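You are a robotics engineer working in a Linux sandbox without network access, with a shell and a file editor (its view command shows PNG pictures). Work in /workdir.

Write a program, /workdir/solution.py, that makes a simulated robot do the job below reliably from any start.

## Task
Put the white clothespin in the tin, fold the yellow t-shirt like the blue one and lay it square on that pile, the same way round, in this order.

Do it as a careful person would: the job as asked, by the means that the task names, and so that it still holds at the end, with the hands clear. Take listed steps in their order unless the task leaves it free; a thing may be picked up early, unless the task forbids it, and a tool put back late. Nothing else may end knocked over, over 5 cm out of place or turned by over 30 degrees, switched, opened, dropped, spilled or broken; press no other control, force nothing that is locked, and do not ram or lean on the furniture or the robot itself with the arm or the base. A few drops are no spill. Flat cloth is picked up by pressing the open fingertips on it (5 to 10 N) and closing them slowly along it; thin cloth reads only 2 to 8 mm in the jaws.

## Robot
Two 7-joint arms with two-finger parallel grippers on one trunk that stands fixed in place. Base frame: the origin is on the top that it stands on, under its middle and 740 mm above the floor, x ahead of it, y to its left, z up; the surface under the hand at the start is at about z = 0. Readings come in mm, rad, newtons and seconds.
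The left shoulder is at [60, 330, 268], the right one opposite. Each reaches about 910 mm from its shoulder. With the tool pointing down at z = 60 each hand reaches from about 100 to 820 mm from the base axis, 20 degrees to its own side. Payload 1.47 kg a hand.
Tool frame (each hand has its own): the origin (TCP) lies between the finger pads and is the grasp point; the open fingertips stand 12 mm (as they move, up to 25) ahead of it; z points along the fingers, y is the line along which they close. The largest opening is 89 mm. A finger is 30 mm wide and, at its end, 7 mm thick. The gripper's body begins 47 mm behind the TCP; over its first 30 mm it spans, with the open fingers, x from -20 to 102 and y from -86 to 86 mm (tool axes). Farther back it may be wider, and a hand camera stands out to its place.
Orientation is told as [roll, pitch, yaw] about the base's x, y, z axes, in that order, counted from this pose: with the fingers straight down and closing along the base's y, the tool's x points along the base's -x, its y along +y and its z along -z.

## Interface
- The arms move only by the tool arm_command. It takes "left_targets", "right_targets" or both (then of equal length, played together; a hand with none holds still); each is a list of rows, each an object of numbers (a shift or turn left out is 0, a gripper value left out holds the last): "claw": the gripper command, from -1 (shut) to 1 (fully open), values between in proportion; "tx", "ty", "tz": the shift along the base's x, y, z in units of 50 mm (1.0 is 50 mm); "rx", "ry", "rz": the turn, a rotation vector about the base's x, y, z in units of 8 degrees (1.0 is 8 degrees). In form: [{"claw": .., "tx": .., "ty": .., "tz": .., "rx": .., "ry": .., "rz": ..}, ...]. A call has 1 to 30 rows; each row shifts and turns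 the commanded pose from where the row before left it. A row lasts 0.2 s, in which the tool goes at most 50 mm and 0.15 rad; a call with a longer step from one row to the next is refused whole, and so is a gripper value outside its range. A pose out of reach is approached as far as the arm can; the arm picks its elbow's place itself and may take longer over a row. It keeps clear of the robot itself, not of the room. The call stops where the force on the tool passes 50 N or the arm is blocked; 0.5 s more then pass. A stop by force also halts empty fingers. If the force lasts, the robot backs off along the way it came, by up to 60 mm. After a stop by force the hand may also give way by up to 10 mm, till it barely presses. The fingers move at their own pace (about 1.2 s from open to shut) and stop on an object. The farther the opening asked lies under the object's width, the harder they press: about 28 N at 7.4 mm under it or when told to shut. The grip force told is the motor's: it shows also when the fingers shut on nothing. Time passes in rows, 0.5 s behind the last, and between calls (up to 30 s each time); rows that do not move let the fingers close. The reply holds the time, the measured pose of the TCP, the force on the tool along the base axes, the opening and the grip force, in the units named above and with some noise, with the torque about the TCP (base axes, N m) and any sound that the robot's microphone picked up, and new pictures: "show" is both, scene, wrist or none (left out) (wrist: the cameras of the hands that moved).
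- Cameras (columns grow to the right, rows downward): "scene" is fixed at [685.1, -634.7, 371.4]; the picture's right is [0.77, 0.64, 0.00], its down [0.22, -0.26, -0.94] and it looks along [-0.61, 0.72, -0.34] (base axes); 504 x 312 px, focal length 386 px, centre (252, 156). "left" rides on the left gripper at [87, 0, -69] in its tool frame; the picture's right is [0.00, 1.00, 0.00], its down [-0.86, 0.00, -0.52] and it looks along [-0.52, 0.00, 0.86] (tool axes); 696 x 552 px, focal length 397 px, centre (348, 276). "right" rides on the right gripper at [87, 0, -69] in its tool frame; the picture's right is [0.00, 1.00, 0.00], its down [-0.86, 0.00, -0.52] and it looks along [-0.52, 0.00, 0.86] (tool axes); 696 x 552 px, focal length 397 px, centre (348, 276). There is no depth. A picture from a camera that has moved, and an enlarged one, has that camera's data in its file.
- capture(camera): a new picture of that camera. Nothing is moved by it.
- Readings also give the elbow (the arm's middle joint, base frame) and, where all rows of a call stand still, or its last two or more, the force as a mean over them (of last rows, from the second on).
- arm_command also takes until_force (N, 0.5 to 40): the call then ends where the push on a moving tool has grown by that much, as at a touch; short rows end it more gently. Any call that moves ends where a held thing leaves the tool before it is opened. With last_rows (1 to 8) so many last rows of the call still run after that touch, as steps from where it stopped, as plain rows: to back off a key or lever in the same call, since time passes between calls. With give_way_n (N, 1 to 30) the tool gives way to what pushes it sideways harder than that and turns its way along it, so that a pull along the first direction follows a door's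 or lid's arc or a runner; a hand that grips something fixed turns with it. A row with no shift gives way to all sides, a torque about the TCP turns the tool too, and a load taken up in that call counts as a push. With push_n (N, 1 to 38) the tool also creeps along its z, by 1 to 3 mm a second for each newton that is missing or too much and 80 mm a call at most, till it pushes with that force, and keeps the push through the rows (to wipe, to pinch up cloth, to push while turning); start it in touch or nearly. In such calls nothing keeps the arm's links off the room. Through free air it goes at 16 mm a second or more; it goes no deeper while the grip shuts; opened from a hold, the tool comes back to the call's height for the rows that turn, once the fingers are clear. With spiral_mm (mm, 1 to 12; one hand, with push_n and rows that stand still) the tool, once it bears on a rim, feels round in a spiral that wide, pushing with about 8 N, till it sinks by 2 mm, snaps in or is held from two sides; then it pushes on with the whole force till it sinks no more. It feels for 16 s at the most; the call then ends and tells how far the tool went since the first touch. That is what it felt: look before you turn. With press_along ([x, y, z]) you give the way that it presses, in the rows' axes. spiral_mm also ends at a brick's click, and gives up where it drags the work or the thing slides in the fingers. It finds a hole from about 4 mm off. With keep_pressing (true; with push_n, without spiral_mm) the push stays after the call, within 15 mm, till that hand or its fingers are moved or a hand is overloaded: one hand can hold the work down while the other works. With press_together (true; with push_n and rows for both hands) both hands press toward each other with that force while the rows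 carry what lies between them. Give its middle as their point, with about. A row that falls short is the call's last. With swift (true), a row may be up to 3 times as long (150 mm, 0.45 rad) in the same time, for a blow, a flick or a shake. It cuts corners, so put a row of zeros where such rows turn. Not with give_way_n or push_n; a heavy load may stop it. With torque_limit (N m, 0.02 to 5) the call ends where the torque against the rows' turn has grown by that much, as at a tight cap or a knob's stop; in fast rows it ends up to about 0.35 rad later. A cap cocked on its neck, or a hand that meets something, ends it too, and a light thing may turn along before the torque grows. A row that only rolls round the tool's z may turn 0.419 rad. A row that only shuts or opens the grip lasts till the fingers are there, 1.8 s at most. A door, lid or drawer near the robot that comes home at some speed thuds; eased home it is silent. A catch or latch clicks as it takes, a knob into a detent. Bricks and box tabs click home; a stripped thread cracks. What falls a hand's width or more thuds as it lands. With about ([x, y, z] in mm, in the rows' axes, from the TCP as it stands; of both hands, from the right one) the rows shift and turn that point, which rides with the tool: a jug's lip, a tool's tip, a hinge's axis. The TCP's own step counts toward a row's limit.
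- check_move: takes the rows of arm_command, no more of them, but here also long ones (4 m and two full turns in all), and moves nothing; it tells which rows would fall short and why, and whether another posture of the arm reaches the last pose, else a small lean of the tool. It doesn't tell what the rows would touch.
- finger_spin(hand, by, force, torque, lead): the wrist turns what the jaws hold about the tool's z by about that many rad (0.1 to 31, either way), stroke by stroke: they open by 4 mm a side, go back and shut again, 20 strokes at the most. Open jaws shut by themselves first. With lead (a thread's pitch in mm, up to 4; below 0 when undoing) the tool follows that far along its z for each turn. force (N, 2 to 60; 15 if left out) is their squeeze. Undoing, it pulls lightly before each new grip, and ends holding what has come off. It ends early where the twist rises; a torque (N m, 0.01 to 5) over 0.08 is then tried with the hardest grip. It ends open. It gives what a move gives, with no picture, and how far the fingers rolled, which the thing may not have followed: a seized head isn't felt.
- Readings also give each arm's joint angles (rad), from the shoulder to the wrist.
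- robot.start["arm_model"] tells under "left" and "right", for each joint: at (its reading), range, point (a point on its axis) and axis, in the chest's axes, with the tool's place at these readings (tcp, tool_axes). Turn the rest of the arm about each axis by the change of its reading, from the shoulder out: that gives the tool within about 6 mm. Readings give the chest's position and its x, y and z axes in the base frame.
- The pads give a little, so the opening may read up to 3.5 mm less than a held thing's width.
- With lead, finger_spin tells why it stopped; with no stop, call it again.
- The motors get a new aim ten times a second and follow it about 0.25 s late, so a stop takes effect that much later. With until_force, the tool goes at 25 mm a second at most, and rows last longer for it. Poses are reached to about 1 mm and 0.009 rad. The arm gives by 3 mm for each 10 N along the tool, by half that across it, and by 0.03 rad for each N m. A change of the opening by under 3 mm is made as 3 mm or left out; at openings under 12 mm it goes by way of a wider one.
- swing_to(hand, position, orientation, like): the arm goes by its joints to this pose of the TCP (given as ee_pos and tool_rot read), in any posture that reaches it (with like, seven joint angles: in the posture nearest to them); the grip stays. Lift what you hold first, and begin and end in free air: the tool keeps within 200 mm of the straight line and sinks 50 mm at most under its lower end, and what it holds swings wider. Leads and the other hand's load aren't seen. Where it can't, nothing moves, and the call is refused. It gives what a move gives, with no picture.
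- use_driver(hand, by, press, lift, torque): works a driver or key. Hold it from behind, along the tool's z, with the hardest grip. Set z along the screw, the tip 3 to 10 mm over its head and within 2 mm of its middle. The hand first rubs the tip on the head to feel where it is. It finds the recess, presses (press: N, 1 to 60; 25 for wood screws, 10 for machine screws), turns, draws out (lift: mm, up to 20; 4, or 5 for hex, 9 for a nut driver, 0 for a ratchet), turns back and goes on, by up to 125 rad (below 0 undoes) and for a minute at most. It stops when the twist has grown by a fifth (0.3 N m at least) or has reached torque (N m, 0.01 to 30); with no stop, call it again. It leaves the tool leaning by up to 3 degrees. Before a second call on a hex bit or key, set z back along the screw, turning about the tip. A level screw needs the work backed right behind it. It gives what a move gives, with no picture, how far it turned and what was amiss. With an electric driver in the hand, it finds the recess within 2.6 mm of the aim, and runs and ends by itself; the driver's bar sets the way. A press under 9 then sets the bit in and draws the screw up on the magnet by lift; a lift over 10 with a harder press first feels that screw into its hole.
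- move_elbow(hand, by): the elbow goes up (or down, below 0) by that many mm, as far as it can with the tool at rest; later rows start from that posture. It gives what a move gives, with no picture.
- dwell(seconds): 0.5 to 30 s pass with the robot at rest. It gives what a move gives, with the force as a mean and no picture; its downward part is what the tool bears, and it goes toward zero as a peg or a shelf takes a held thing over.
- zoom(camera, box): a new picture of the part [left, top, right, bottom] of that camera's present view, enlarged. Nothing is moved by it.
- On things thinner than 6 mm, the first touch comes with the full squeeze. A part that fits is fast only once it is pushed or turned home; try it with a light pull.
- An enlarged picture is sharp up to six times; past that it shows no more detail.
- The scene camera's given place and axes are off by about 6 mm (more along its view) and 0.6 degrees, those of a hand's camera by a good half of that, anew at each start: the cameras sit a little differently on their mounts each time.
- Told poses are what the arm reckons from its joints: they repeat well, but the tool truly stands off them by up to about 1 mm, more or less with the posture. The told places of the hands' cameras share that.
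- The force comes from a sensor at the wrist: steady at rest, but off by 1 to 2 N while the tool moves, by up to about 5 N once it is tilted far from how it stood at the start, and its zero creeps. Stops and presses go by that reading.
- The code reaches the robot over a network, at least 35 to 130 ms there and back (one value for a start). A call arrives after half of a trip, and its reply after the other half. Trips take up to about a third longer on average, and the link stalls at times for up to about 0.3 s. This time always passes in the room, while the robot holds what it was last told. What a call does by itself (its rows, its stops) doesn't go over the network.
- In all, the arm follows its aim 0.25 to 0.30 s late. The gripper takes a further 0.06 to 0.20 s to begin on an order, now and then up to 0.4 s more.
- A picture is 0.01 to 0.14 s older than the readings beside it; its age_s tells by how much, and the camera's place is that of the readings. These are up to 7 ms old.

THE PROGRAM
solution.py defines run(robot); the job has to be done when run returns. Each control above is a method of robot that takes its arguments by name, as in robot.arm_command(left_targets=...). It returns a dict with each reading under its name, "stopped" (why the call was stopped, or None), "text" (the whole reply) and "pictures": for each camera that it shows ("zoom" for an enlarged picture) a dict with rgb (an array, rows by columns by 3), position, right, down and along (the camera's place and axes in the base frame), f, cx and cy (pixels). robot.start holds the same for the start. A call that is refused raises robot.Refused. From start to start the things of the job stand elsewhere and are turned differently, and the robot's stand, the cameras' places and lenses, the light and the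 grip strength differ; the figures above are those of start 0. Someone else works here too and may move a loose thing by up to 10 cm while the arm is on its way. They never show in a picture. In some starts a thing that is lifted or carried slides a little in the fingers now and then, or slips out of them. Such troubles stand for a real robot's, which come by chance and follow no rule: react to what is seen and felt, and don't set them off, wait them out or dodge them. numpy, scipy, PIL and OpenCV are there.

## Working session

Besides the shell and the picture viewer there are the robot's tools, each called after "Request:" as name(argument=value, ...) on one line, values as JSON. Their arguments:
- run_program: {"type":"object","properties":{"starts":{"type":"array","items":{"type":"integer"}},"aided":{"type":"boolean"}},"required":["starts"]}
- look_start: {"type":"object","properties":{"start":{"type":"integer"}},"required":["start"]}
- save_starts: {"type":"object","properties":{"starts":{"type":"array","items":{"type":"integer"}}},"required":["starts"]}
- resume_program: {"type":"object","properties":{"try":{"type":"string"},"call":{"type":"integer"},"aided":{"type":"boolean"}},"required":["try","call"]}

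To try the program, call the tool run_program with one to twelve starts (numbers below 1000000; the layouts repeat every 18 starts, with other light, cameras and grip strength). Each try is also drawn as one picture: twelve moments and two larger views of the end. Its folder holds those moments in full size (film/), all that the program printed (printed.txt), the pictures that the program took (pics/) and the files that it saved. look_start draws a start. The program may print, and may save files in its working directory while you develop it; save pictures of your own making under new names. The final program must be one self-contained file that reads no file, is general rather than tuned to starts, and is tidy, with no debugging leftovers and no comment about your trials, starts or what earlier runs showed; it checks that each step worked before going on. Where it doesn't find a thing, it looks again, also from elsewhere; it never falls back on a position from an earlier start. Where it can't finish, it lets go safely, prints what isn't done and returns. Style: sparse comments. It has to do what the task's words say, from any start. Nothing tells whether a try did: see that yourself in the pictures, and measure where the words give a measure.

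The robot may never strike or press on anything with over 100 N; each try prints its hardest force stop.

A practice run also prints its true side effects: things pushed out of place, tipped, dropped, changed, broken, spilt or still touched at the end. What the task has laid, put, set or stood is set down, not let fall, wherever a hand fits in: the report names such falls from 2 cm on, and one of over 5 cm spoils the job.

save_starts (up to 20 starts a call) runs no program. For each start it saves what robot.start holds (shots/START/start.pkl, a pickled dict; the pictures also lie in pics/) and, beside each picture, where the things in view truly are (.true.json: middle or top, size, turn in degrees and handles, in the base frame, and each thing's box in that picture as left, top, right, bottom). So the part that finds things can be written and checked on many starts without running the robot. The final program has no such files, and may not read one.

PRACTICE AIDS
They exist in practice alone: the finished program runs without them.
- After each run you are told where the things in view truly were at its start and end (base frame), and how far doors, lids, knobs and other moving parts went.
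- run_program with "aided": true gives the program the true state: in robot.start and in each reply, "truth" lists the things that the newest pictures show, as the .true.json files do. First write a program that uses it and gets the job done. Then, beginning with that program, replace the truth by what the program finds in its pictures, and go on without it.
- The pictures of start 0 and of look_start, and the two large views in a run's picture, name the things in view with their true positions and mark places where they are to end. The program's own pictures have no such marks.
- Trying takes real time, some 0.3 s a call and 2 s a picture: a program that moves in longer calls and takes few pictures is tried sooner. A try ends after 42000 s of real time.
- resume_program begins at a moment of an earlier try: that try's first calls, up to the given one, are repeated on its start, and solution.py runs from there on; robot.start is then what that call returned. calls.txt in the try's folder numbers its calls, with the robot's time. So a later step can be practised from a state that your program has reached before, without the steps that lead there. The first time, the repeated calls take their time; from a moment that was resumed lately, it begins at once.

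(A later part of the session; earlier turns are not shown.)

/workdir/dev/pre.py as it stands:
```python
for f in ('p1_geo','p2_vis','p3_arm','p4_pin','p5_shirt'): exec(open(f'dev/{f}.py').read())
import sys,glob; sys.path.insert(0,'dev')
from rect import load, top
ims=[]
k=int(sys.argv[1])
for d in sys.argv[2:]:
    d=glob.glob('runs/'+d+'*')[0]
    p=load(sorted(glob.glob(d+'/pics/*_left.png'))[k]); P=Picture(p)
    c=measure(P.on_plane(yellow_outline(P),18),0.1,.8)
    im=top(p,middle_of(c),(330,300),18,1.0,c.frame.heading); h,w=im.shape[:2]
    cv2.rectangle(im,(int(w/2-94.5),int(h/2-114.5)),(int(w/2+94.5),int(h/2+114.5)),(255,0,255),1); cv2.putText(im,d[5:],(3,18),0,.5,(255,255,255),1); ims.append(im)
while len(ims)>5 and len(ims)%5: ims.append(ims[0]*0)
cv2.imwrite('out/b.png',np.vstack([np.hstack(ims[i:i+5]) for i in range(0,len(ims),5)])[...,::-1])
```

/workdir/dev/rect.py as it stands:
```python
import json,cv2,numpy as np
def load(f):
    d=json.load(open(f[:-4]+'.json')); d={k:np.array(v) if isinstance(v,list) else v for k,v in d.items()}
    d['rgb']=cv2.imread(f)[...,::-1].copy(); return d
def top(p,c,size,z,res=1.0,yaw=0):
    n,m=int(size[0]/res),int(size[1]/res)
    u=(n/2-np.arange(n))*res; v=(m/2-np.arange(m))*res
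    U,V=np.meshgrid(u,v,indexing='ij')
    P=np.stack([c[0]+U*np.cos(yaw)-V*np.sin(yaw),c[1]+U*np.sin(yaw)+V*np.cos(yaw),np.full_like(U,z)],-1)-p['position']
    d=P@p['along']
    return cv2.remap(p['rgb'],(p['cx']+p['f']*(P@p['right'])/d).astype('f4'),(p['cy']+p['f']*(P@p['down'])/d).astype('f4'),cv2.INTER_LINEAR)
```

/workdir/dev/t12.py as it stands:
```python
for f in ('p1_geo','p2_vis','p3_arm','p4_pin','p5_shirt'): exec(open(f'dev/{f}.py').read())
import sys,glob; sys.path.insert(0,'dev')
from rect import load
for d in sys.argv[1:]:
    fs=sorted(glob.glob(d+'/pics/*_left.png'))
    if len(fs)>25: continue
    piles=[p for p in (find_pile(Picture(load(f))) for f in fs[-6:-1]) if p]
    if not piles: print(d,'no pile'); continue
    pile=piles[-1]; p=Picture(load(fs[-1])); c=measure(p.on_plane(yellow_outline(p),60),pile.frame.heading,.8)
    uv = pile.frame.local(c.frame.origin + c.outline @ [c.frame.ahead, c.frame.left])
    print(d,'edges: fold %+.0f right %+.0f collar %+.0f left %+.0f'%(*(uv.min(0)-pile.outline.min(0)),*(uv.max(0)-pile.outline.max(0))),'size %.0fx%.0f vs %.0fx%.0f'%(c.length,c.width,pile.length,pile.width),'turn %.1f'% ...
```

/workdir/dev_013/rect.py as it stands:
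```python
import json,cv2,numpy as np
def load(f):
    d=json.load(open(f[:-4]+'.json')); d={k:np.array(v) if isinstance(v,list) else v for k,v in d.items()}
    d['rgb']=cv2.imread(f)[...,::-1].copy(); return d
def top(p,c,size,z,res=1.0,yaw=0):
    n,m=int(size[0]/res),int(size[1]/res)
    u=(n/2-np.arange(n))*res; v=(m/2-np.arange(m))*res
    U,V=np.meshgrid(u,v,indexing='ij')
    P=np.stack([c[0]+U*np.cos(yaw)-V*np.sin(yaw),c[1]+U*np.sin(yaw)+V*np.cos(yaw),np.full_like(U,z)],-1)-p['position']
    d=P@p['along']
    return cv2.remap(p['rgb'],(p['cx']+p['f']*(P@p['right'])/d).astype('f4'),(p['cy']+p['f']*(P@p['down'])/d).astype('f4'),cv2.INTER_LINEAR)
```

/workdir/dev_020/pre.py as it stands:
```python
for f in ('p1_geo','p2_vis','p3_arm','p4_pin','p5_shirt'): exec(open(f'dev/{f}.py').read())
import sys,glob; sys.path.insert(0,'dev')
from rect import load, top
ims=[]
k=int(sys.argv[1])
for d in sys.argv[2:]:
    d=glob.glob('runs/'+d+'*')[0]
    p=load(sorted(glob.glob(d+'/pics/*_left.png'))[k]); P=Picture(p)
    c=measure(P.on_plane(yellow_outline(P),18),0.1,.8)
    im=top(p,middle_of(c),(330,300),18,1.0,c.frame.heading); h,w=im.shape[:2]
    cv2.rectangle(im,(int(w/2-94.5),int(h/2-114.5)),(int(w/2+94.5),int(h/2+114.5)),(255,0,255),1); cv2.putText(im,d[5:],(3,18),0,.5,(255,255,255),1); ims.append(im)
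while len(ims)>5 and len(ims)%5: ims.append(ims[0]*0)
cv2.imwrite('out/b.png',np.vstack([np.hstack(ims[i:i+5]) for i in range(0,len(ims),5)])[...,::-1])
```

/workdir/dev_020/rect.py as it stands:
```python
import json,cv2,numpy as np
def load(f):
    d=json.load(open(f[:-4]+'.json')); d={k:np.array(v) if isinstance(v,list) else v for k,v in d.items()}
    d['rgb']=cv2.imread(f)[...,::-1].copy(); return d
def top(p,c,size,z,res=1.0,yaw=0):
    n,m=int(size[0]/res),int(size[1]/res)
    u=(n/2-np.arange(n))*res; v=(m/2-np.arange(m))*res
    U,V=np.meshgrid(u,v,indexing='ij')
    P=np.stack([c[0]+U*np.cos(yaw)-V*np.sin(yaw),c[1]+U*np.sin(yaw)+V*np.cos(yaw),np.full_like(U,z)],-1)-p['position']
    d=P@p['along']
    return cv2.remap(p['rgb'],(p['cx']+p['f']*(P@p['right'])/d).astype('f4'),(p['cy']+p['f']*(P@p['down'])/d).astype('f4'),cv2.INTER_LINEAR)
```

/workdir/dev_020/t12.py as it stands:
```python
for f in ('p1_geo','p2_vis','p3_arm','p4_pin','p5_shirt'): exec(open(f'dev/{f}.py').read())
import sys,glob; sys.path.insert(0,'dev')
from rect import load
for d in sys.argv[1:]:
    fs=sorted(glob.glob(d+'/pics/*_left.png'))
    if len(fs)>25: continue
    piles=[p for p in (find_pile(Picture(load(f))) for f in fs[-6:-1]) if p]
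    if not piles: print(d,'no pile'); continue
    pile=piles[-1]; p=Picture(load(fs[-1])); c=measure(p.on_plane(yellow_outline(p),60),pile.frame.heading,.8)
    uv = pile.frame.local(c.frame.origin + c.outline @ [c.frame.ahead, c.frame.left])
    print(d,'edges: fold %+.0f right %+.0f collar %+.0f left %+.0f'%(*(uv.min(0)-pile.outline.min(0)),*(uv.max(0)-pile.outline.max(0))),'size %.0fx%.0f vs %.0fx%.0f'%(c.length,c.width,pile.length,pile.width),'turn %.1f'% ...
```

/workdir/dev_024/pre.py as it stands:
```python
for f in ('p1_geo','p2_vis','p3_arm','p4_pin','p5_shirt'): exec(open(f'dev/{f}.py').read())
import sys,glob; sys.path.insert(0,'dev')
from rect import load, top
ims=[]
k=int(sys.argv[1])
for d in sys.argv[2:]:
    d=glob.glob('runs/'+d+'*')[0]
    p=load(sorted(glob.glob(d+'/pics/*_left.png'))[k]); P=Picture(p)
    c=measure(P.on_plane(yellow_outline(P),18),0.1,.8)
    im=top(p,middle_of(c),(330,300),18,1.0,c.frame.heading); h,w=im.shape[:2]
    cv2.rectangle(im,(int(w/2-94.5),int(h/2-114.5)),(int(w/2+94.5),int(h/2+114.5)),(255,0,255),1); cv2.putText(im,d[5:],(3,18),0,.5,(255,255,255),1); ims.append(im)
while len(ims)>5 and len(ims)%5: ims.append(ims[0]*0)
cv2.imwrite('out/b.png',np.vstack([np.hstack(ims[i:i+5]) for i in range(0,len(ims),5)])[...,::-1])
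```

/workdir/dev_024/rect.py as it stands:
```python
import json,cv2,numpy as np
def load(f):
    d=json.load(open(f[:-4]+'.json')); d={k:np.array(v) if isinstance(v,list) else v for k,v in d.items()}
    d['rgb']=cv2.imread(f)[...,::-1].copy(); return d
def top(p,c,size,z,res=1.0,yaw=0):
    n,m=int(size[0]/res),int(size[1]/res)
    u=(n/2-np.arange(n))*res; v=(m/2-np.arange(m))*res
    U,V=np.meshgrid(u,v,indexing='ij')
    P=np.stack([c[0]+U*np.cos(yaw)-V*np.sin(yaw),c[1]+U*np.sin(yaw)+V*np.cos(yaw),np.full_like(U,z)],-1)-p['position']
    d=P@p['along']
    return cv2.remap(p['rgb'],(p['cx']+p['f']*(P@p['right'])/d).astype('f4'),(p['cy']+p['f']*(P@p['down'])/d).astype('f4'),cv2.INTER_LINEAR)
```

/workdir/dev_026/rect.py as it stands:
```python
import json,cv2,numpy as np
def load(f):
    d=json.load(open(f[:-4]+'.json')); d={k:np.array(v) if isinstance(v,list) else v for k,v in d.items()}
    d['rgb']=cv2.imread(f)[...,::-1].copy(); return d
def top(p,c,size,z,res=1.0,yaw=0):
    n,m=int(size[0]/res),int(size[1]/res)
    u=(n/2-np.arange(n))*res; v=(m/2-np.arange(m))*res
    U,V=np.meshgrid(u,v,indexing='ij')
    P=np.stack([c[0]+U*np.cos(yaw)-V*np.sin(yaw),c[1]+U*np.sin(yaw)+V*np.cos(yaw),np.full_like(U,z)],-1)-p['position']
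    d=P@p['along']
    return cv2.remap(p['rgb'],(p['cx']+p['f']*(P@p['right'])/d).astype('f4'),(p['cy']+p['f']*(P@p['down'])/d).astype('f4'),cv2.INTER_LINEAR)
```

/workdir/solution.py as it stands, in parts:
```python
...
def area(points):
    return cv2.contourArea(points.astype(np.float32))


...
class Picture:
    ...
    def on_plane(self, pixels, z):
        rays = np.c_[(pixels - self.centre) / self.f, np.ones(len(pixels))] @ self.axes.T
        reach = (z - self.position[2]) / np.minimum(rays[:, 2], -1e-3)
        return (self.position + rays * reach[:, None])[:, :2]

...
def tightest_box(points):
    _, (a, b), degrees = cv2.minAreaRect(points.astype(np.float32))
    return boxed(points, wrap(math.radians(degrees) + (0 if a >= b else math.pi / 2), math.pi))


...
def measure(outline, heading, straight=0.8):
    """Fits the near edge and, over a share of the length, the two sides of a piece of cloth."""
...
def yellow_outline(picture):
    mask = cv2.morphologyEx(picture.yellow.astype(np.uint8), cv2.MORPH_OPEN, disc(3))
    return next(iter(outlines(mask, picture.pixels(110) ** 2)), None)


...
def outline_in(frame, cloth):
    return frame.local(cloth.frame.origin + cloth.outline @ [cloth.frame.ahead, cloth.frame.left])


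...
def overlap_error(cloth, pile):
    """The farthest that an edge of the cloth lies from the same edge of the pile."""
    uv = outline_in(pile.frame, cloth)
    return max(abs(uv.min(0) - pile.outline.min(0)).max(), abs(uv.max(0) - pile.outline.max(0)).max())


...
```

Request:
run_program(starts=[468,469,470,471,472,473,474,475,476,477,478,479], aided=false)

```text
start 468: the program ran to its end; ended at 193 s after 114 calls; force stops 0; side effects: none; picture: runs/064_start468/film.png
truly, at the start (base frame, mm): white clothespin middle [358.0, -301.0, 8.0], turned 19.0 degrees; yellow t-shirt middle [416.0, -39.0, 2.0], its own corners (two of the hem, then the upper outer ends) [[166.0, 98.0, 2.0], [206.0, -233.0, 2.0], [561.0, -276.0, 3.0], [499.0, 225.0, 3.0]], the middle of its top edge [617.0, -15.0, 2.0], 100% lying open; folded blue t-shirt middle [467.0, 365.0, 31.0], turned -95.0 degrees; folded green t-shirt middle [465.0, 364.0, 10.0], turned -98.0 degrees; red tin middle [224.0, 244.0, 18.0], turned -75.0 degrees; spout cup middle [235.0, -378.0, 14.0], turned -90.0 degrees; drinking disc middle [375.0, -443.0, 11.0], turned -90.0 degrees; pump cover middle [220.0, -452.0, 15.0], turned -90.0 degrees
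truly, at the end (base frame, mm): white clothespin middle [215.0, 242.0, 12.0], turned 104.0 degrees; tin top [224.0, 244.0, 4.0], turned -75.0 degrees; yellow t-shirt middle [460.0, 363.0, 54.0], its own corners (two of the hem, then the upper outer ends) [[555.0, 387.0, 48.0], [550.0, 340.0, 55.0], [506.0, 331.0, 51.0], [498.0, 392.0, 62.0]], the middle of its top edge [571.0, 359.0, 43.0], 27% lying open; folded blue t-shirt middle [467.0, 366.0, 31.0], turned -95.0 degrees; drinking disc middle [375.0, -443.0, 11.0], turned -90.0 degrees; spout cup middle [235.0, -378.0, 14.0], turned -90.0 degrees; folded green t-shirt middle [465.0, 364.0, 10.0], turned -98.0 degrees; pump cover middle [220.0, -452.0, 15.0], turned -90.0 degrees; pink clothespin middle [246.0, 260.0, 12.0], turned -72.0 degrees; pump motor middle [225.0, -515.0, 11.0], turned -90.0 degrees; red tin middle [224.0, 244.0, 18.0], turned -75.0 degrees; fountain bowl middle [310.0, -650.0, 30.0], turned -90.0 degrees

start 469: the program ran to its end; ended at 204 s after 120 calls; force stops 0; side effects: none; picture: runs/064_start469/film.png
truly, at the start (base frame, mm): white clothespin middle [113.0, -159.0, 8.0], turned -128.0 degrees; tin top [211.0, 384.0, 4.0], turned -76.0 degrees; yellow t-shirt middle [366.0, 11.0, 2.0], its own corners (two of the hem, then the upper outer ends) [[116.0, 148.0, 2.0], [156.0, -183.0, 2.0], [511.0, -226.0, 3.0], [449.0, 275.0, 3.0]], the middle of its top edge [567.0, 35.0, 2.0], 100% lying open; folded blue t-shirt middle [453.0, 408.0, 31.0], turned -102.0 degrees; folded green t-shirt middle [451.0, 408.0, 10.0], turned -104.0 degrees; red tin middle [211.0, 384.0, 18.0], turned -76.0 degrees; drinking disc middle [325.0, -393.0, 11.0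], turned -90.0 degrees; spout cup middle [185.0, -328.0, 14.0], turned -90.0 degrees
truly, at the end (base frame, mm): white clothespin middle [203.0, 382.0, 12.0], turned -77.0 degrees; tin top [211.0, 384.0, 4.0], turned -76.0 degrees; yellow t-shirt middle [443.0, 407.0, 54.0], its own corners (two of the hem, then the upper outer ends) [[547.0, 435.0, 45.0], [534.0, 372.0, 49.0], [479.0, 366.0, 62.0], [481.0, 390.0, 60.0]], the middle of its top edge [551.0, 389.0, 43.0], 27% lying open; folded blue t-shirt middle [453.0, 408.0, 31.0], turned -102.0 degrees; drinking disc middle [325.0, -393.0, 11.0], turned -90.0 degrees; folded green t-shirt middle [451.0, 408.0, 10.0], turned -104.0 degrees; pink clothespin middle [234.0, 400.0, 12.0], turned -73.0 degrees; red tin middle [211.0, 384.0, 18.0], turned -76.0 degrees; spout cup middle [185.0, -328.0, 14.0], turned -90.0 degrees; pump cover middle [170.0, -402.0, 15.0], turned -90.0 degrees; pump motor middle [175.0, -465.0, 11.0], turned -90.0 degrees; fountain bowl middle [260.0, -600.0, 30.0], turned -90.0 degrees; fountain leaflet middle [553.0, -650.0, 133.0], turned -90.0 degrees

start 470: the program ran to its end; ended at 206 s after 110 calls; force stops 0; side effects: none; picture: runs/064_start470/film.png
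truly, at the start (base frame, mm): white clothespin middle [119.0, 121.0, 8.0], turned -5.0 degrees; yellow t-shirt middle [416.0, 261.0, 2.0], its own corners (two of the hem, then the upper outer ends) [[166.0, 398.0, 2.0], [207.0, 67.0, 2.0], [561.0, 24.0, 3.0], [500.0, 525.0, 3.0]], the middle of its top edge [618.0, 285.0, 2.0], 100% lying open; folded blue t-shirt middle [455.0, 662.0, 31.0], turned -82.0 degrees; folded green t-shirt middle [455.0, 671.0, 10.0], turned -84.0 degrees; spout cup middle [235.0, -78.0, 14.0], turned -90.0 degrees; drinking disc middle [375.0, -143.0, 11.0], turned -90.0 degrees; pump cover middle [220.0, -152.0, 15.0], turned -90.0 degrees; red tin middle [117.0, 619.0, 18.0], turned -117.0 degrees
truly, at the end (base frame, mm): white clothespin middle [106.0, 622.0, 12.0], turned -118.0 degrees; tin top [117.0, 619.0, 4.0], turned -117.0 degrees; yellow t-shirt middle [444.0, 661.0, 54.0], its own corners (two of the hem, then the upper outer ends) [[538.0, 718.0, 49.0], [543.0, 678.0, 56.0], [487.0, 631.0, 59.0], [478.0, 655.0, 59.0]], the middle of its top edge [557.0, 675.0, 56.0], 27% lying open; fountain bowl middle [310.0, -350.0, 30.0], turned -90.0 degrees; fountain leaflet middle [604.0, -400.0, 133.0], turned -90.0 degrees; filter holder middle [375.0, -560.0, 11.0], turned -65.0 degrees; foam sleeve middle [225.0, -563.0, 13.0], turned -90.0 degrees; pump motor middle [225.0, -215.0, 11.0], turned -90.0 degrees; drinking disc middle [375.0, -143.0, 11.0], turned -90.0 degrees; folded blue t-shirt middle [455.0, 662.0, 31.0], turned -82.0 degrees; pump cover middle [220.0, -152.0, 15.0], turned -90.0 degrees; charcoal cartridge middle [225.0, -642.0, 8.0], turned -90.0 degrees; folded green t-shirt middle [455.0, 671.0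, 10.0], turned -84.0 degrees; pink clothespin middle [144.0, 616.0, 12.0], turned -114.0 degrees

start 471: the program ran to its end; ended at 216 s after 111 calls; force stops 0; side effects: none; picture: runs/064_start471/film.png
truly, at the start (base frame, mm): white clothespin middle [106.0, 104.0, 8.0], turned 3.0 degrees; tin top [134.0, 611.0, 4.0], turned -105.0 degrees; yellow t-shirt middle [416.0, 261.0, 2.0], its own corners (two of the hem, then the upper outer ends) [[166.0, 398.0, 2.0], [207.0, 67.0, 2.0], [561.0, 24.0, 3.0], [499.0, 525.0, 3.0]], the middle of its top edge [617.0, 285.0, 2.0], 100% lying open; spout cup middle [235.0, -78.0, 14.0], turned -90.0 degrees; drinking disc middle [375.0, -143.0, 11.0], turned -90.0 degrees; pump cover middle [220.0, -152.0, 15.0], turned -90.0 degrees; folded blue t-shirt middle [448.0, 676.0, 31.0], turned -89.0 degrees; pump motor middle [225.0, -215.0, 11.0], turned -90.0 degrees; folded green t-shirt middle [446.0, 679.0, 10.0], turned -91.0 degrees; red tin middle [134.0, 611.0, 18.0], turned -105.0 degrees
truly, at the end (base frame, mm): white clothespin middle [126.0, 612.0, 12.0], turned -106.0 degrees; tin top [134.0, 611.0, 4.0], turned -105.0 degrees; yellow t-shirt middle [436.0, 682.0, 53.0], its own corners (two of the hem, then the upper outer ends) [[529.0, 719.0, 48.0], [532.0, 677.0, 49.0], [487.0, 687.0, 59.0], [480.0, 684.0, 59.0]], the middle of its top edge [547.0, 677.0, 43.0], 27% lying open; fountain bowl middle [310.0, -350.0, 30.0], turned -90.0 degrees; filter holder middle [375.0, -560.0, 11.0], turned -65.0 degrees; foam sleeve middle [225.0, -563.0, 13.0], turned -90.0 degrees; pump motor middle [225.0, -215.0, 11.0], turned -90.0 degrees; drinking disc middle [375.0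, -143.0, 11.0], turned -90.0 degrees; pump cover middle [220.0, -152.0, 15.0], turned -90.0 degrees; folded blue t-shirt middle [448.0, 676.0, 31.0], turned -89.0 degrees; charcoal cartridge middle [225.0, -642.0, 8.0], turned -90.0 degrees; pink clothespin middle [162.0, 614.0, 12.0], turned -102.0 degrees; folded green t-shirt middle [446.0, 679.0, 10.0], turned -91.0 degrees; red tin middle [134.0, 611.0, 18.0], turned -105.0 degrees

start 472: the program ran to its end; ended at 197 s after 117 calls; force stops 0; side effects: none; picture: runs/064_start472/film.png
truly, at the start (base frame, mm): white clothespin middle [226.0, -291.0, 8.0], turned 0.0 degrees; tin top [223.0, 279.0, 4.0], turned -112.0 degrees; yellow t-shirt middle [416.0, -39.0, 2.0], its own corners (two of the hem, then the upper outer ends) [[166.0, 98.0, 2.0], [206.0, -233.0, 2.0], [561.0, -276.0, 3.0], [499.0, 225.0, 3.0]], the middle of its top edge [617.0, -15.0, 2.0], 100% lying open; folded blue t-shirt middle [480.0, 376.0, 31.0], turned -85.0 degrees; folded green t-shirt middle [480.0, 382.0, 10.0], turned -87.0 degrees; red tin middle [223.0, 279.0, 18.0], turned -112.0 degrees; spout cup middle [235.0, -378.0, 14.0], turned -90.0 degrees; drinking disc middle [375.0, -443.0, 11.0], turned -90.0 degrees; pump cover middle [220.0, -452.0, 15.0], turned -90.0 degrees
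truly, at the end (base frame, mm): white clothespin middle [216.0, 285.0, 12.0], turned 66.0 degrees; tin top [223.0, 279.0, 4.0], turned -112.0 degrees; yellow t-shirt middle [471.0, 374.0, 54.0], its own corners (two of the hem, then the upper outer ends) [[565.0, 405.0, 50.0], [573.0, 351.0, 48.0], [510.0, 367.0, 47.0], [493.0, 433.0, 60.0]], the middle of its top edge [578.0, 387.0, 43.0], 27% lying open; folded blue t-shirt middle [480.0, 376.0, 31.0], turned -85.0 degrees; drinking disc middle [375.0, -443.0, 11.0], turned -90.0 degrees; spout cup middle [235.0, -378.0, 14.0], turned -90.0 degrees; folded green t-shirt middle [480.0, 382.0, 10.0], turned -87.0 degrees; pump cover middle [220.0, -452.0, 15.0], turned -90.0 degrees; pink clothespin middle [250.0, 278.0, 12.0], turned -109.0 degrees; red tin middle [223.0, 279.0, 18.0], turned -112.0 degrees; pump motor middle [225.0, -515.0, 11.0], turned -90.0 degrees; fountain bowl middle [310.0, -650.0, 30.0], turned -90.0 degrees

start 473: the program ran to its end; ended at 197 s after 112 calls; force stops 0; side effects: none; picture: runs/064_start473/film.png
truly, at the start (base frame, mm): white clothespin middle [45.0, 98.0, 8.0], turned -93.0 degrees; yellow t-shirt middle [416.0, 261.0, 2.0], its own corners (two of the hem, then the upper outer ends) [[166.0, 398.0, 2.0], [207.0, 67.0, 2.0], [561.0, 24.0, 3.0], [500.0, 525.0, 3.0]], the middle of its top edge [618.0, 285.0, 2.0], 100% lying open; drinking disc middle [375.0, -143.0, 11.0], turned -90.0 degrees; folded blue t-shirt middle [488.0, 653.0, 31.0], turned -99.0 degrees; spout cup middle [235.0, -78.0, 14.0], turned -90.0 degrees; folded green t-shirt middle [486.0, 652.0, 10.0], turned -102.0 degrees; pink clothespin middle [144.0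, 608.0, 12.0], turned -87.0 degrees; red tin middle [118.0, 599.0, 18.0], turned -90.0 degrees; pump cover middle [220.0, -152.0, 15.0], turned -90.0 degrees
truly, at the end (base frame, mm): white clothespin middle [109.0, 600.0, 12.0], turned 89.0 degrees; tin top [118.0, 599.0, 4.0], turned -91.0 degrees; yellow t-shirt middle [479.0, 657.0, 53.0], its own corners (two of the hem, then the upper outer ends) [[579.0, 670.0, 49.0], [572.0, 614.0, 48.0], [531.0, 648.0, 57.0], [523.0, 651.0, 60.0]], the middle of its top edge [585.0, 644.0, 43.0], 27% lying open; fountain bowl middle [310.0, -350.0, 30.0], turned -90.0 degrees; fountain leaflet middle [604.0, -400.0, 133.0], turned -90.0 degrees; filter holder middle [375.0, -560.0, 11.0], turned -65.0 degrees; foam sleeve middle [225.0, -563.0, 13.0], turned -90.0 degrees; pump motor middle [225.0, -215.0, 11.0], turned -90.0 degrees; drinking disc middle [375.0, -143.0, 11.0], turned -90.0 degrees; folded blue t-shirt middle [488.0, 653.0, 31.0], turned -99.0 degrees; pump cover middle [220.0, -152.0, 15.0], turned -90.0 degrees; charcoal cartridge middle [225.0, -642.0, 8.0], turned -90.0 degrees; folded green t-shirt middle [486.0, 652.0, 10.0], turned -102.0 degrees; pink clothespin middle [144.0, 608.0, 12.0], turned -87.0 degrees; red tin middle [118.0, 599.0, 18.0], turned -91.0 degrees

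start 474: the program ran to its end; ended at 229 s after 131 calls; force stops 0; side effects: none; picture: runs/064_start474/film.png
truly, at the start (base frame, mm): white clothespin middle [116.0, -228.0, 8.0], turned 18.0 degrees; tin top [234.0, 327.0, 4.0], turned -57.0 degrees; yellow t-shirt middle [416.0, -39.0, 2.0], its own corners (two of the hem, then the upper outer ends) [[166.0, 98.0, 2.0], [206.0, -233.0, 2.0], [561.0, -276.0, 3.0], [499.0, 225.0, 3.0]], the middle of its top edge [617.0, -15.0, 2.0], 100% lying open; red tin middle [234.0, 327.0, 18.0], turned -57.0 degrees; folded blue t-shirt middle [474.0, 380.0, 31.0], turned -88.0 degrees; spout cup middle [235.0, -378.0, 14.0], turned -90.0 degrees; pink clothespin middle [250.0, 350.0, 12.0], turned -54.0 degrees; folded green t-shirt middle [473.0, 384.0, 10.0], turned -91.0 degrees; drinking disc middle [375.0, -443.0, 11.0], turned -90.0 degrees
truly, at the end (base frame, mm): white clothespin middle [227.0, 321.0, 12.0], turned -58.0 degrees; tin top [234.0, 327.0, 4.0], turned -57.0 degrees; yellow t-shirt middle [469.0, 384.0, 53.0], its own corners (two of the hem, then the upper outer ends) [[566.0, 437.0, 46.0], [570.0, 370.0, 47.0], [516.0, 393.0, 47.0], [505.0, 441.0, 64.0]], the middle of its top edge [572.0, 386.0, 45.0], 27% lying open; folded blue t-shirt middle [474.0, 380.0, 31.0], turned -88.0 degrees; drinking disc middle [375.0, -443.0, 11.0], turned -90.0 degrees; spout cup middle [235.0, -378.0, 14.0], turned -90.0 degrees; pink clothespin middle [250.0, 350.0, 12.0], turned -54.0 degrees; folded green t-shirt middle [473.0, 384.0, 10.0], turned -91.0 degrees; pump cover middle [220.0, -452.0, 15.0], turned -90.0 degrees; red tin middle [234.0, 327.0, 18.0],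 turned -57.0 degrees; pump motor middle [225.0, -515.0, 11.0], turned -90.0 degrees; fountain bowl middle [310.0, -650.0, 30.0], turned -90.0 degrees
Not done: lay it square on the pile (its edges lie up to 28 mm off those of the pile).

start 475: the program ran to its end; ended at 205 s after 123 calls; force stops 0; side effects: none; picture: runs/064_start475/film.png
truly, at the start (base frame, mm): white clothespin middle [323.0, -314.0, 8.0], turned 24.0 degrees; yellow t-shirt middle [366.0, -89.0, 2.0], its own corners (two of the hem, then the upper outer ends) [[116.0, 48.0, 2.0], [156.0, -283.0, 2.0], [511.0, -326.0, 3.0], [449.0, 175.0, 3.0]], the middle of its top edge [567.0, -65.0, 2.0], 100% lying open; folded blue t-shirt middle [407.0, 299.0, 31.0], turned -75.0 degrees; folded green t-shirt middle [405.0, 308.0, 10.0], turned -78.0 degrees; drinking disc middle [325.0, -493.0, 11.0], turned -90.0 degrees; spout cup middle [185.0, -428.0, 14.0], turned -90.0 degrees; pump cover middle [170.0, -502.0, 15.0], turned -90.0 degrees
truly, at the end (base frame, mm): white clothespin middle [54.0, 165.0, 12.0], turned 109.0 degrees; tin top [63.0, 167.0, 4.0], turned -71.0 degrees; yellow t-shirt middle [396.0, 297.0, 53.0], its own corners (two of the hem, then the upper outer ends) [[482.0, 352.0, 49.0], [494.0, 306.0, 51.0], [450.0, 277.0, 51.0], [422.0, 326.0, 61.0]], the middle of its top edge [502.0, 324.0, 44.0], 28% lying open; folded blue t-shirt middle [407.0, 299.0, 31.0], turned -75.0 degrees; folded green t-shirt middle [405.0, 308.0, 10.0], turned -78.0 degrees; drinking disc middle [325.0, -493.0, 11.0], turned -90.0 degrees; spout cup middle [185.0, -428.0, 14.0], turned -90.0 degrees; pump cover middle [170.0, -502.0, 15.0], turned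 -90.0 degrees; pump motor middle [175.0, -565.0, 11.0], turned -90.0 degrees; fountain bowl middle [260.0, -700.0, 30.0], turned -90.0 degrees

start 476: the program ran to its end; ended at 204 s after 123 calls; force stops 0; side effects: none; picture: runs/064_start476/film.png
truly, at the start (base frame, mm): white clothespin middle [93.0, -205.0, 8.0], turned -176.0 degrees; yellow t-shirt middle [414.0, 74.0, 2.0], its own corners (two of the hem, then the upper outer ends) [[166.0, 215.0, 2.0], [202.0, -116.0, 2.0], [555.0, -164.0, 3.0], [500.0, 337.0, 3.0]], the middle of its top edge [616.0, 96.0, 2.0], 100% lying open; folded blue t-shirt middle [472.0, 470.0, 31.0], turned -94.0 degrees; folded green t-shirt middle [470.0, 469.0, 10.0], turned -97.0 degrees; red tin middle [192.0, 470.0, 18.0], turned -72.0 degrees; drinking disc middle [375.0, -343.0, 11.0], turned -90.0 degrees; spout cup middle [235.0, -278.0, 14.0], turned -90.0 degrees
truly, at the end (base frame, mm): white clothespin middle [185.0, 468.0, 12.0], turned -71.0 degrees; tin top [192.0, 470.0, 4.0], turned -72.0 degrees; yellow t-shirt middle [460.0, 484.0, 54.0], its own corners (two of the hem, then the upper outer ends) [[567.0, 511.0, 46.0], [563.0, 456.0, 46.0], [504.0, 464.0, 55.0], [492.0, 481.0, 61.0]], the middle of its top edge [567.0, 476.0, 45.0], 25% lying open; drinking disc middle [375.0, -343.0, 11.0], turned -90.0 degrees; folded blue t-shirt middle [472.0, 470.0, 31.0], turned -94.0 degrees; pump motor middle [225.0, -415.0, 11.0], turned -90.0 degrees; pump cover middle [220.0, -352.0, 15.0], turned -90.0 degrees; folded green t-shirt middle [470.0, 469.0, 10.0], turned -97.0 degrees; fountain bowl middle [310.0, -550.0, 30.0], turned -90.0 degrees; spout cup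 middle [235.0, -278.0, 14.0], turned -90.0 degrees; pink clothespin middle [214.0, 488.0, 12.0], turned -69.0 degrees; red tin middle [192.0, 470.0, 18.0], turned -72.0 degrees

start 477: the program ran to its end; ended at 215 s after 128 calls; force stops 0; side effects: none; picture: runs/064_start477/film.png
truly, at the start (base frame, mm): white clothespin middle [333.0, -267.0, 8.0], turned -17.0 degrees; tin top [316.0, 323.0, 4.0], turned -84.0 degrees; yellow t-shirt middle [416.0, -39.0, 2.0], its own corners (two of the hem, then the upper outer ends) [[166.0, 98.0, 2.0], [206.0, -233.0, 2.0], [561.0, -276.0, 3.0], [499.0, 225.0, 3.0]], the middle of its top edge [617.0, -15.0, 2.0], 100% lying open; folded blue t-shirt middle [522.0, 342.0, 31.0], turned -75.0 degrees; folded green t-shirt middle [520.0, 352.0, 10.0], turned -78.0 degrees; pink clothespin middle [341.0, 335.0, 12.0], turned -81.0 degrees; red tin middle [316.0, 323.0, 18.0], turned -84.0 degrees; spout cup middle [235.0, -378.0, 14.0], turned -90.0 degrees; drinking disc middle [375.0, -443.0, 11.0], turned -90.0 degrees
truly, at the end (base frame, mm): white clothespin middle [309.0, 324.0, 12.0], turned -85.0 degrees; tin top [316.0, 323.0, 4.0], turned -84.0 degrees; yellow t-shirt middle [513.0, 338.0, 54.0], its own corners (two of the hem, then the upper outer ends) [[592.0, 421.0, 46.0], [620.0, 331.0, 46.0], [567.0, 311.0, 51.0], [528.0, 361.0, 68.0]], the middle of its top edge [615.0, 371.0, 43.0], 27% lying open; pink clothespin middle [341.0, 336.0, 12.0], turned -81.0 degrees; drinking disc middle [375.0, -443.0, 11.0], turned -90.0 degrees; red tin middle [316.0, 323.0, 18.0], turned -84.0 degrees; spout cup middle [235.0, -378.0, 14.0], turned -90.0 degrees; pump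 cover middle [220.0, -452.0, 15.0], turned -90.0 degrees; folded blue t-shirt middle [522.0, 342.0, 31.0], turned -76.0 degrees; folded green t-shirt middle [520.0, 352.0, 10.0], turned -78.0 degrees; pump motor middle [225.0, -515.0, 11.0], turned -90.0 degrees; fountain bowl middle [310.0, -650.0, 30.0], turned -90.0 degrees

start 478: the program ran to its end; ended at 193 s after 108 calls; force stops 0; side effects: none; picture: runs/064_start478/film.png
truly, at the start (base frame, mm): white clothespin middle [348.0, 58.0, 8.0], turned -2.0 degrees; tin top [138.0, 601.0, 4.0], turned -125.0 degrees; yellow t-shirt middle [416.0, 261.0, 2.0], its own corners (two of the hem, then the upper outer ends) [[166.0, 398.0, 2.0], [207.0, 67.0, 2.0], [561.0, 24.0, 3.0], [500.0, 525.0, 3.0]], the middle of its top edge [618.0, 285.0, 2.0], 100% lying open; folded blue t-shirt middle [486.0, 644.0, 31.0], turned -74.0 degrees; folded green t-shirt middle [485.0, 652.0, 10.0], turned -77.0 degrees; drinking disc middle [375.0, -143.0, 11.0], turned -90.0 degrees; spout cup middle [235.0, -78.0, 14.0], turned -90.0 degrees; red tin middle [138.0, 601.0, 18.0], turned -125.0 degrees; pump cover middle [220.0, -152.0, 15.0], turned -90.0 degrees
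truly, at the end (base frame, mm): white clothespin middle [133.0, 607.0, 12.0], turned 55.0 degrees; tin top [138.0, 601.0, 4.0], turned -125.0 degrees; yellow t-shirt middle [475.0, 647.0, 54.0], its own corners (two of the hem, then the upper outer ends) [[555.0, 702.0, 50.0], [573.0, 653.0, 48.0], [517.0, 689.0, 57.0], [531.0, 627.0, 54.0]], the middle of its top edge [582.0, 670.0, 43.0], 27% lying open; fountain bowl middle [310.0, -350.0, 30.0], turned -90.0 degrees; filter holder middle [375.0, -560.0, 11.0], turned -65.0 degrees; foam sleeve middle [225.0, -563.0, 13.0], turned -90.0 degrees; pump motor middle [225.0, -215.0, 11.0], turned -90.0 degrees; folded blue t-shirt middle [486.0, 644.0, 31.0], turned -74.0 degrees; drinking disc middle [375.0, -143.0, 11.0], turned -90.0 degrees; pink clothespin middle [166.0, 594.0, 12.0], turned -122.0 degrees; pump cover middle [220.0, -152.0, 15.0], turned -90.0 degrees; charcoal cartridge middle [225.0, -642.0, 8.0], turned -90.0 degrees; folded green t-shirt middle [485.0, 652.0, 10.0], turned -77.0 degrees; red tin middle [138.0, 601.0, 18.0], turned -125.0 degrees

start 479: the program ran to its end; ended at 212 s after 110 calls; force stops 0; side effects: none; picture: runs/064_start479/film.png
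truly, at the start (base frame, mm): white clothespin middle [354.0, -19.0, 8.0], turned -9.0 degrees; yellow t-shirt middle [416.0, 261.0, 2.0], its own corners (two of the hem, then the upper outer ends) [[166.0, 398.0, 2.0], [207.0, 67.0, 2.0], [561.0, 24.0, 3.0], [500.0, 525.0, 3.0]], the middle of its top edge [618.0, 285.0, 2.0], 100% lying open; folded blue t-shirt middle [505.0, 663.0, 31.0], turned -94.0 degrees; drinking disc middle [375.0, -143.0, 11.0], turned -90.0 degrees; folded green t-shirt middle [503.0, 663.0, 10.0], turned -97.0 degrees; spout cup middle [235.0, -78.0, 14.0], turned -90.0 degrees; red tin middle [117.0, 554.0, 18.0], turned -95.0 degrees; fountain leaflet middle [604.0, -400.0, 133.0], turned -90.0 degrees; pump cover middle [220.0, -152.0, 15.0], turned -90.0 degrees
truly, at the end (base frame, mm): white clothespin middle [108.0, 555.0, 12.0], turned 85.0 degrees; tin top [117.0, 554.0, 4.0], turned -95.0 degrees; yellow t-shirt middle [494.0, 665.0, 54.0], its own corners (two of the hem, then the upper outer ends) [[592.0, 690.0, 48.0], [591.0, 633.0, 46.0], [557.0, 639.0, 60.0], [531.0, 657.0, 58.0]], the middle of its top edge [603.0, 659.0, 43.0], 28% lying open; fountain bowl middle [310.0, -350.0, 30.0], turned -90.0 degrees; fountain leaflet middle [604.0, -400.0, 133.0], turned -90.0 degrees; filter holder middle [375.0, -560.0, 11.0], turned -65.0 degrees; foam sleeve middle [225.0, -563.0, 13.0], turned -90.0 degrees; pump motor middle [225.0, -215.0, 11.0], turned -90.0 degrees; drinking disc middle [375.0, -143.0, 11.0], turned -90.0 degrees; pink clothespin middle [144.0, 562.0, 12.0], turned -92.0 degrees; pump cover middle [220.0, -152.0, 15.0], turned -90.0 degrees; charcoal cartridge middle [225.0, -642.0, 8.0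], turned -90.0 degrees; red tin middle [117.0, 554.0, 18.0], turned -95.0 degrees; folded blue t-shirt middle [505.0, 664.0, 31.0], turned -94.0 degrees; folded green t-shirt middle [503.0, 663.0, 10.0], turned -97.0 degrees
```

```bash
cd /workdir && grep . runs/064*/printed.txt; python3 dev/t12.py runs/064* | cut -c10-; python3 dev/t17.py runs/064* | head -12; python3 dev/t30.py runs/064* | head -12 | cut -c5-14,55-95; python3 dev/pre.py -1 $(ls runs | grep ^064)
```

```text
runs/064_start474/printed.txt:Not done: lay it square on the pile (its edges lie up to 28 mm off those of the pile).
start468 edges: fold -0 right -5 collar +11 left +10 size 221x175 vs 212x172 turn 2.8 fill 0.87
start469 edges: fold -4 right -9 collar +5 left +6 size 224x178 vs 215x174 turn 0.4 fill 0.85
start470 edges: fold -3 right +1 collar +5 left +7 size 220x174 vs 212x171 turn 1.7 fill 0.87
start471 edges: fold -8 right -3 collar +3 left +8 size 222x174 vs 213x172 turn -0.3 fill 0.85
start472 edges: fold -2 right -10 collar +6 left +6 size 219x177 vs 212x171 turn 0.7 fill 0.85
start473 edges: fold -6 right -4 collar +2 left +11 size 225x179 vs 217x176 turn -1.3 fill 0.84
start474 edges: fold -1 right -12 collar +7 left +27 size 218x186 vs 212x172 turn 2.4 fill 0.80
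start475 edges: fold -5 right -16 collar +5 left +7 size 224x184 vs 213x173 turn -1.0 fill 0.86
start476 edges: fold -6 right +5 collar +3 left +9 size 223x168 vs 217x176 turn -3.5 fill 0.86
start477 edges: fold -4 right -12 collar -1 left +9 size 215x179 vs 212x172 turn 1.4 fill 0.66
start478 edges: fold -9 right -11 collar +3 left +12 size 225x178 vs 215x174 turn -3.1 fill 0.85
start479 edges: fold -8 right -15 collar +1 left +6 size 226x183 vs 215x174 turn -2.6 fill 0.85
start470     L2  pile 171 strip 148 151 154 159 162 162  packet 158 171 174  final 160 178 177  max 182 vs 176
start476     L8  pile 176 strip 159 157 159 161 164 163  packet 165 179 190  final 166 170 182  max 185 vs 181
start471     L3  pile 172 strip 151 152 159 160 164 164  packet 164 174 179  final 161 177 183  max 187 vs 176
start468     L0  pile 172 strip 156 154 159 162 168 167  packet 163 169 182  final 161 177 189  max 191 vs 176
start472     L4  pile 171 strip 151 156 159 155 160 162  packet 159 169 181  final 159 178 191  max 192 vs 176
start469     L1  pile 174 strip 164 164 166 163 163 165  packet 165 180 189  final 163 180 192  max 194 vs 179
start473     L5  pile 176 strip 161 162 166 166 171 171  packet 170 181 196  final 165 179 193  max 196 vs 181
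start477     L9  pile 172 strip 153 152 153 155 154 152  packet 160 177 187  final 160 184 192  max 197 vs 176
start475     L7  pile 173 strip 158 153 157 162 170 170  packet 164 173 184  final 170 185 197  max 200 vs 177
start478     L10 pile 174 strip 156 156 164 166 168 164  packet 168 179 196  final 167 180 198  max 201 vs 178
start479     L11 pile 174 strip 156 159 163 166 169 171  packet 164 176 187  final 165 184 196  max 201 vs 180
start474     L6  pile 172 strip 164 161 159 156 158 155  packet 162 186 204  final 164 191 213  max 216 vs 177
start468  | final out L 10 R  5 step L  5 R  4 | pi
start469  | final out L  9 R  6 step L 14 R  2 | pi
start470  | final out L  6 R  4 step L 13 R  5 | pi
start471  | final out L  5 R  7 step L  6 R  5 | pi
start472  | final out L  8 R  6 step L  9 R 11 | pi
start473  | final out L 11 R  5 step L  5 R  1 | pi
start474  | final out L 18 R 11 step L 20 R  2 | pi
start475  | final out L  7 R  8 step L  4 R  4 | pi
start476  | final out L 10 R  7 step L  5 R  4 | pi
start477  | final out L  9 R 10 step L 26 R  1 | pi
start478  | final out L 14 R  9 step L  7 R  1 | pi
start479  | final out L  9 R  8 step L  4 R  5 | pi
```

View /workdir/out/b.png

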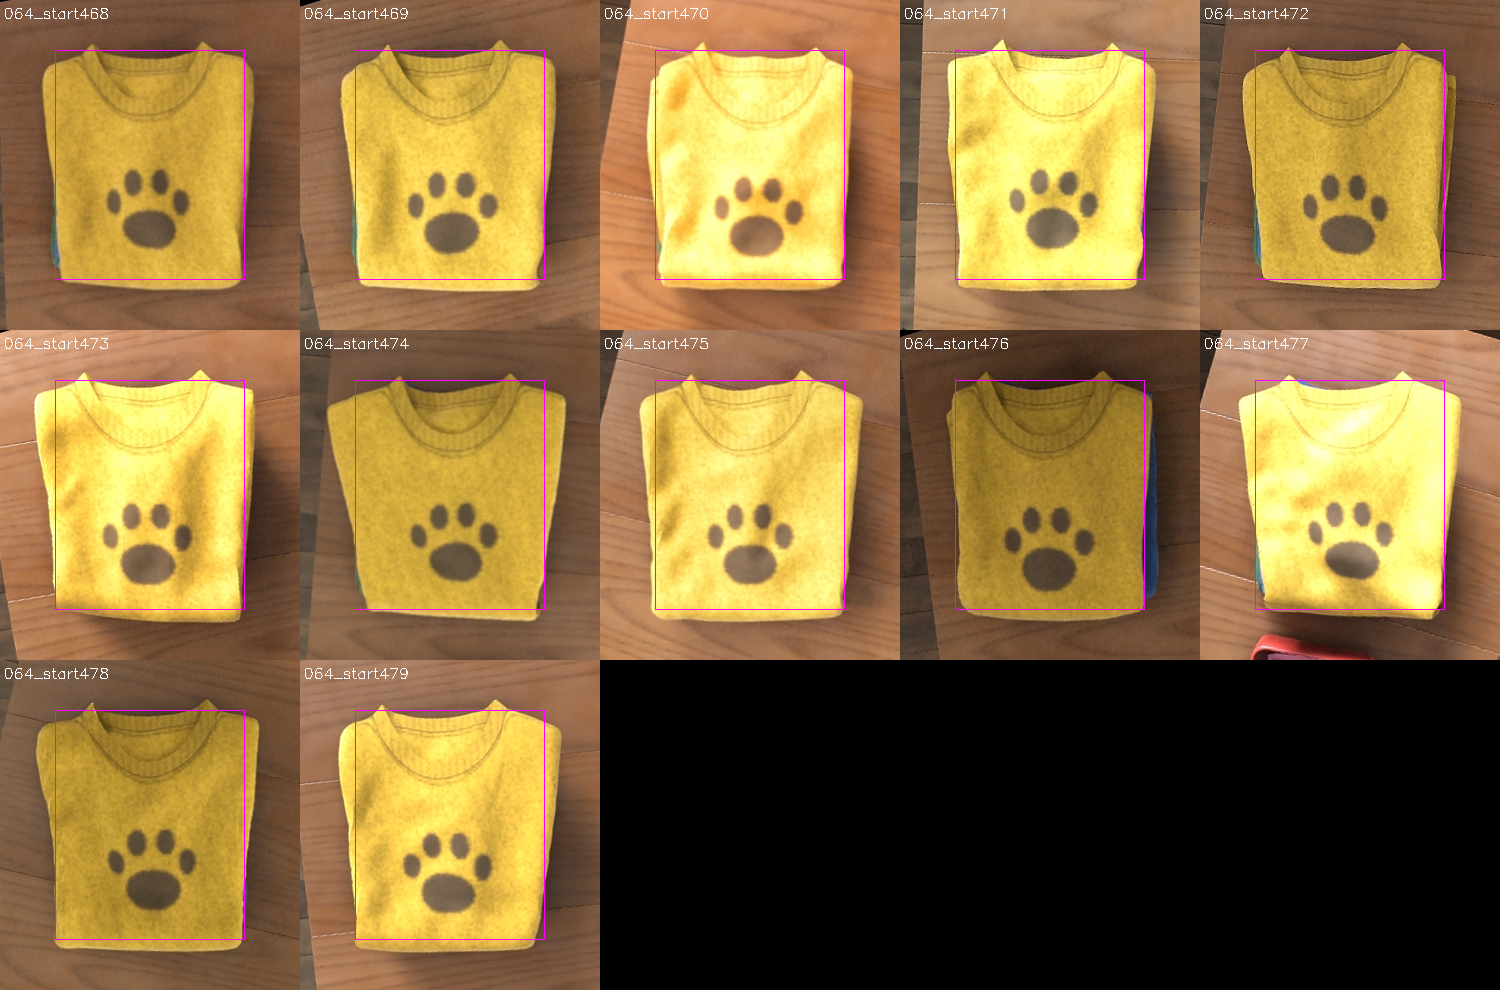

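```bash
cd /workdir && python3 - <<'EOF'
for f in ('p1_geo','p2_vis','p3_arm','p4_pin','p5_shirt'): exec(open(f'dev/{f}.py').read())
import sys,glob; sys.path.insert(0,'dev')
from rect import load
fs=sorted(glob.glob('runs/064_start477/pics/*_left.png'))
P=[Picture(load(f)) for f in fs[-6:]]
pile=[p for p in map(find_pile,P[:-1]) if p][-1]
p=P[-1]; p.yellow=p.yellow|((p.hue>45)&(p.hue<70)&(p.value>.9)&(p.saturation>.15))
c=measure(p.on_plane(yellow_outline(p),60),pile.frame.heading,.8)
uv=outline_in(pile.frame,c)
print('with the overexposed part counted: fill %.2f, widest %.0f vs %.0f, worst edge %.0f'%(area(c.outline)/np.prod(tightest_box(c.outline)[1:]),np.ptp(uv[:,1]),np.ptp(pile.outline[:,1]),overlap_error(c,pile)))
EOF
cmp solution.py runs/064_start479/solution.py && echo "solution.py is the file that was run"; awk 'length>120' solution.py | wc -l; grep -c "open(\|import json\|truth" solution.py
python3 -c "
import cv2
im=cv2.imread('runs/064_start477/film.png'); h,w=im.shape[:2]; s=1100/w
cv2.imwrite('out/f.png',cv2.resize(im,None,fx=s,fy=s,interpolation=cv2.INTER_AREA))"
```

```text
with the overexposed part counted: fill 0.83, widest 200 vs 176, worst edge 12
solution.py is the file that was run
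0
0
```

View /workdir/out/f.png

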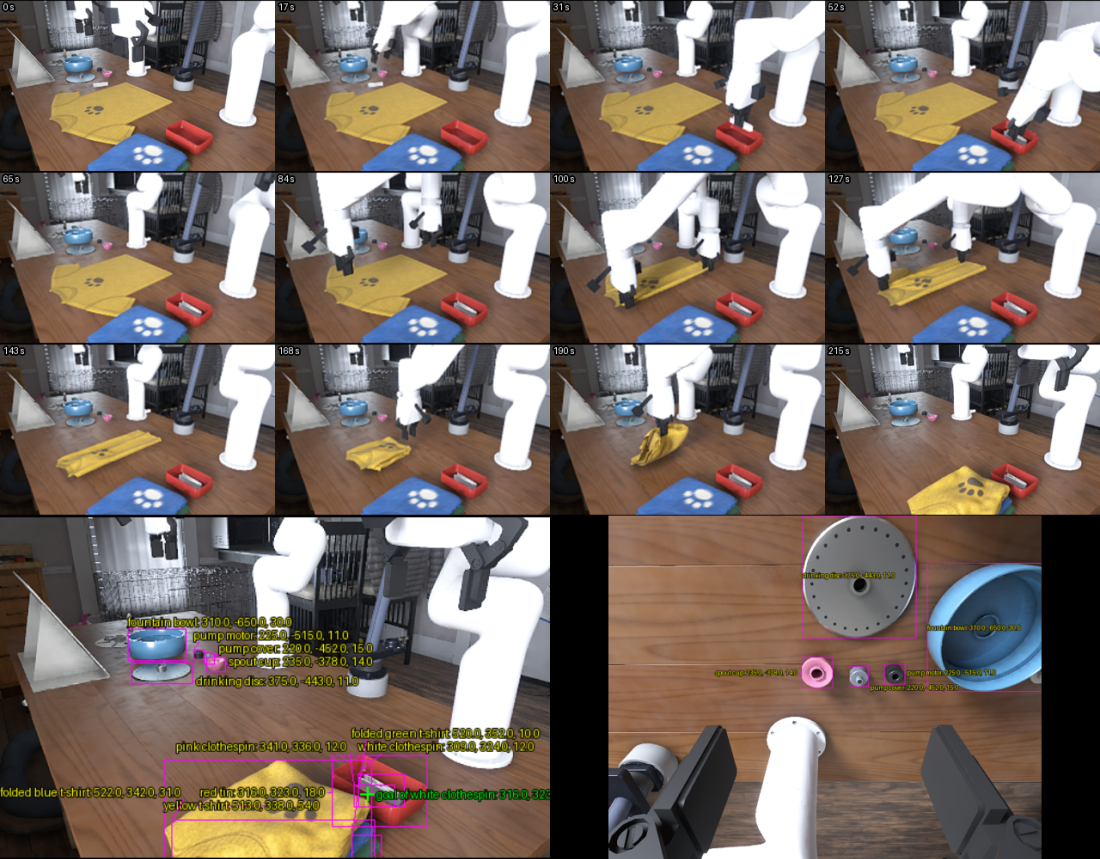

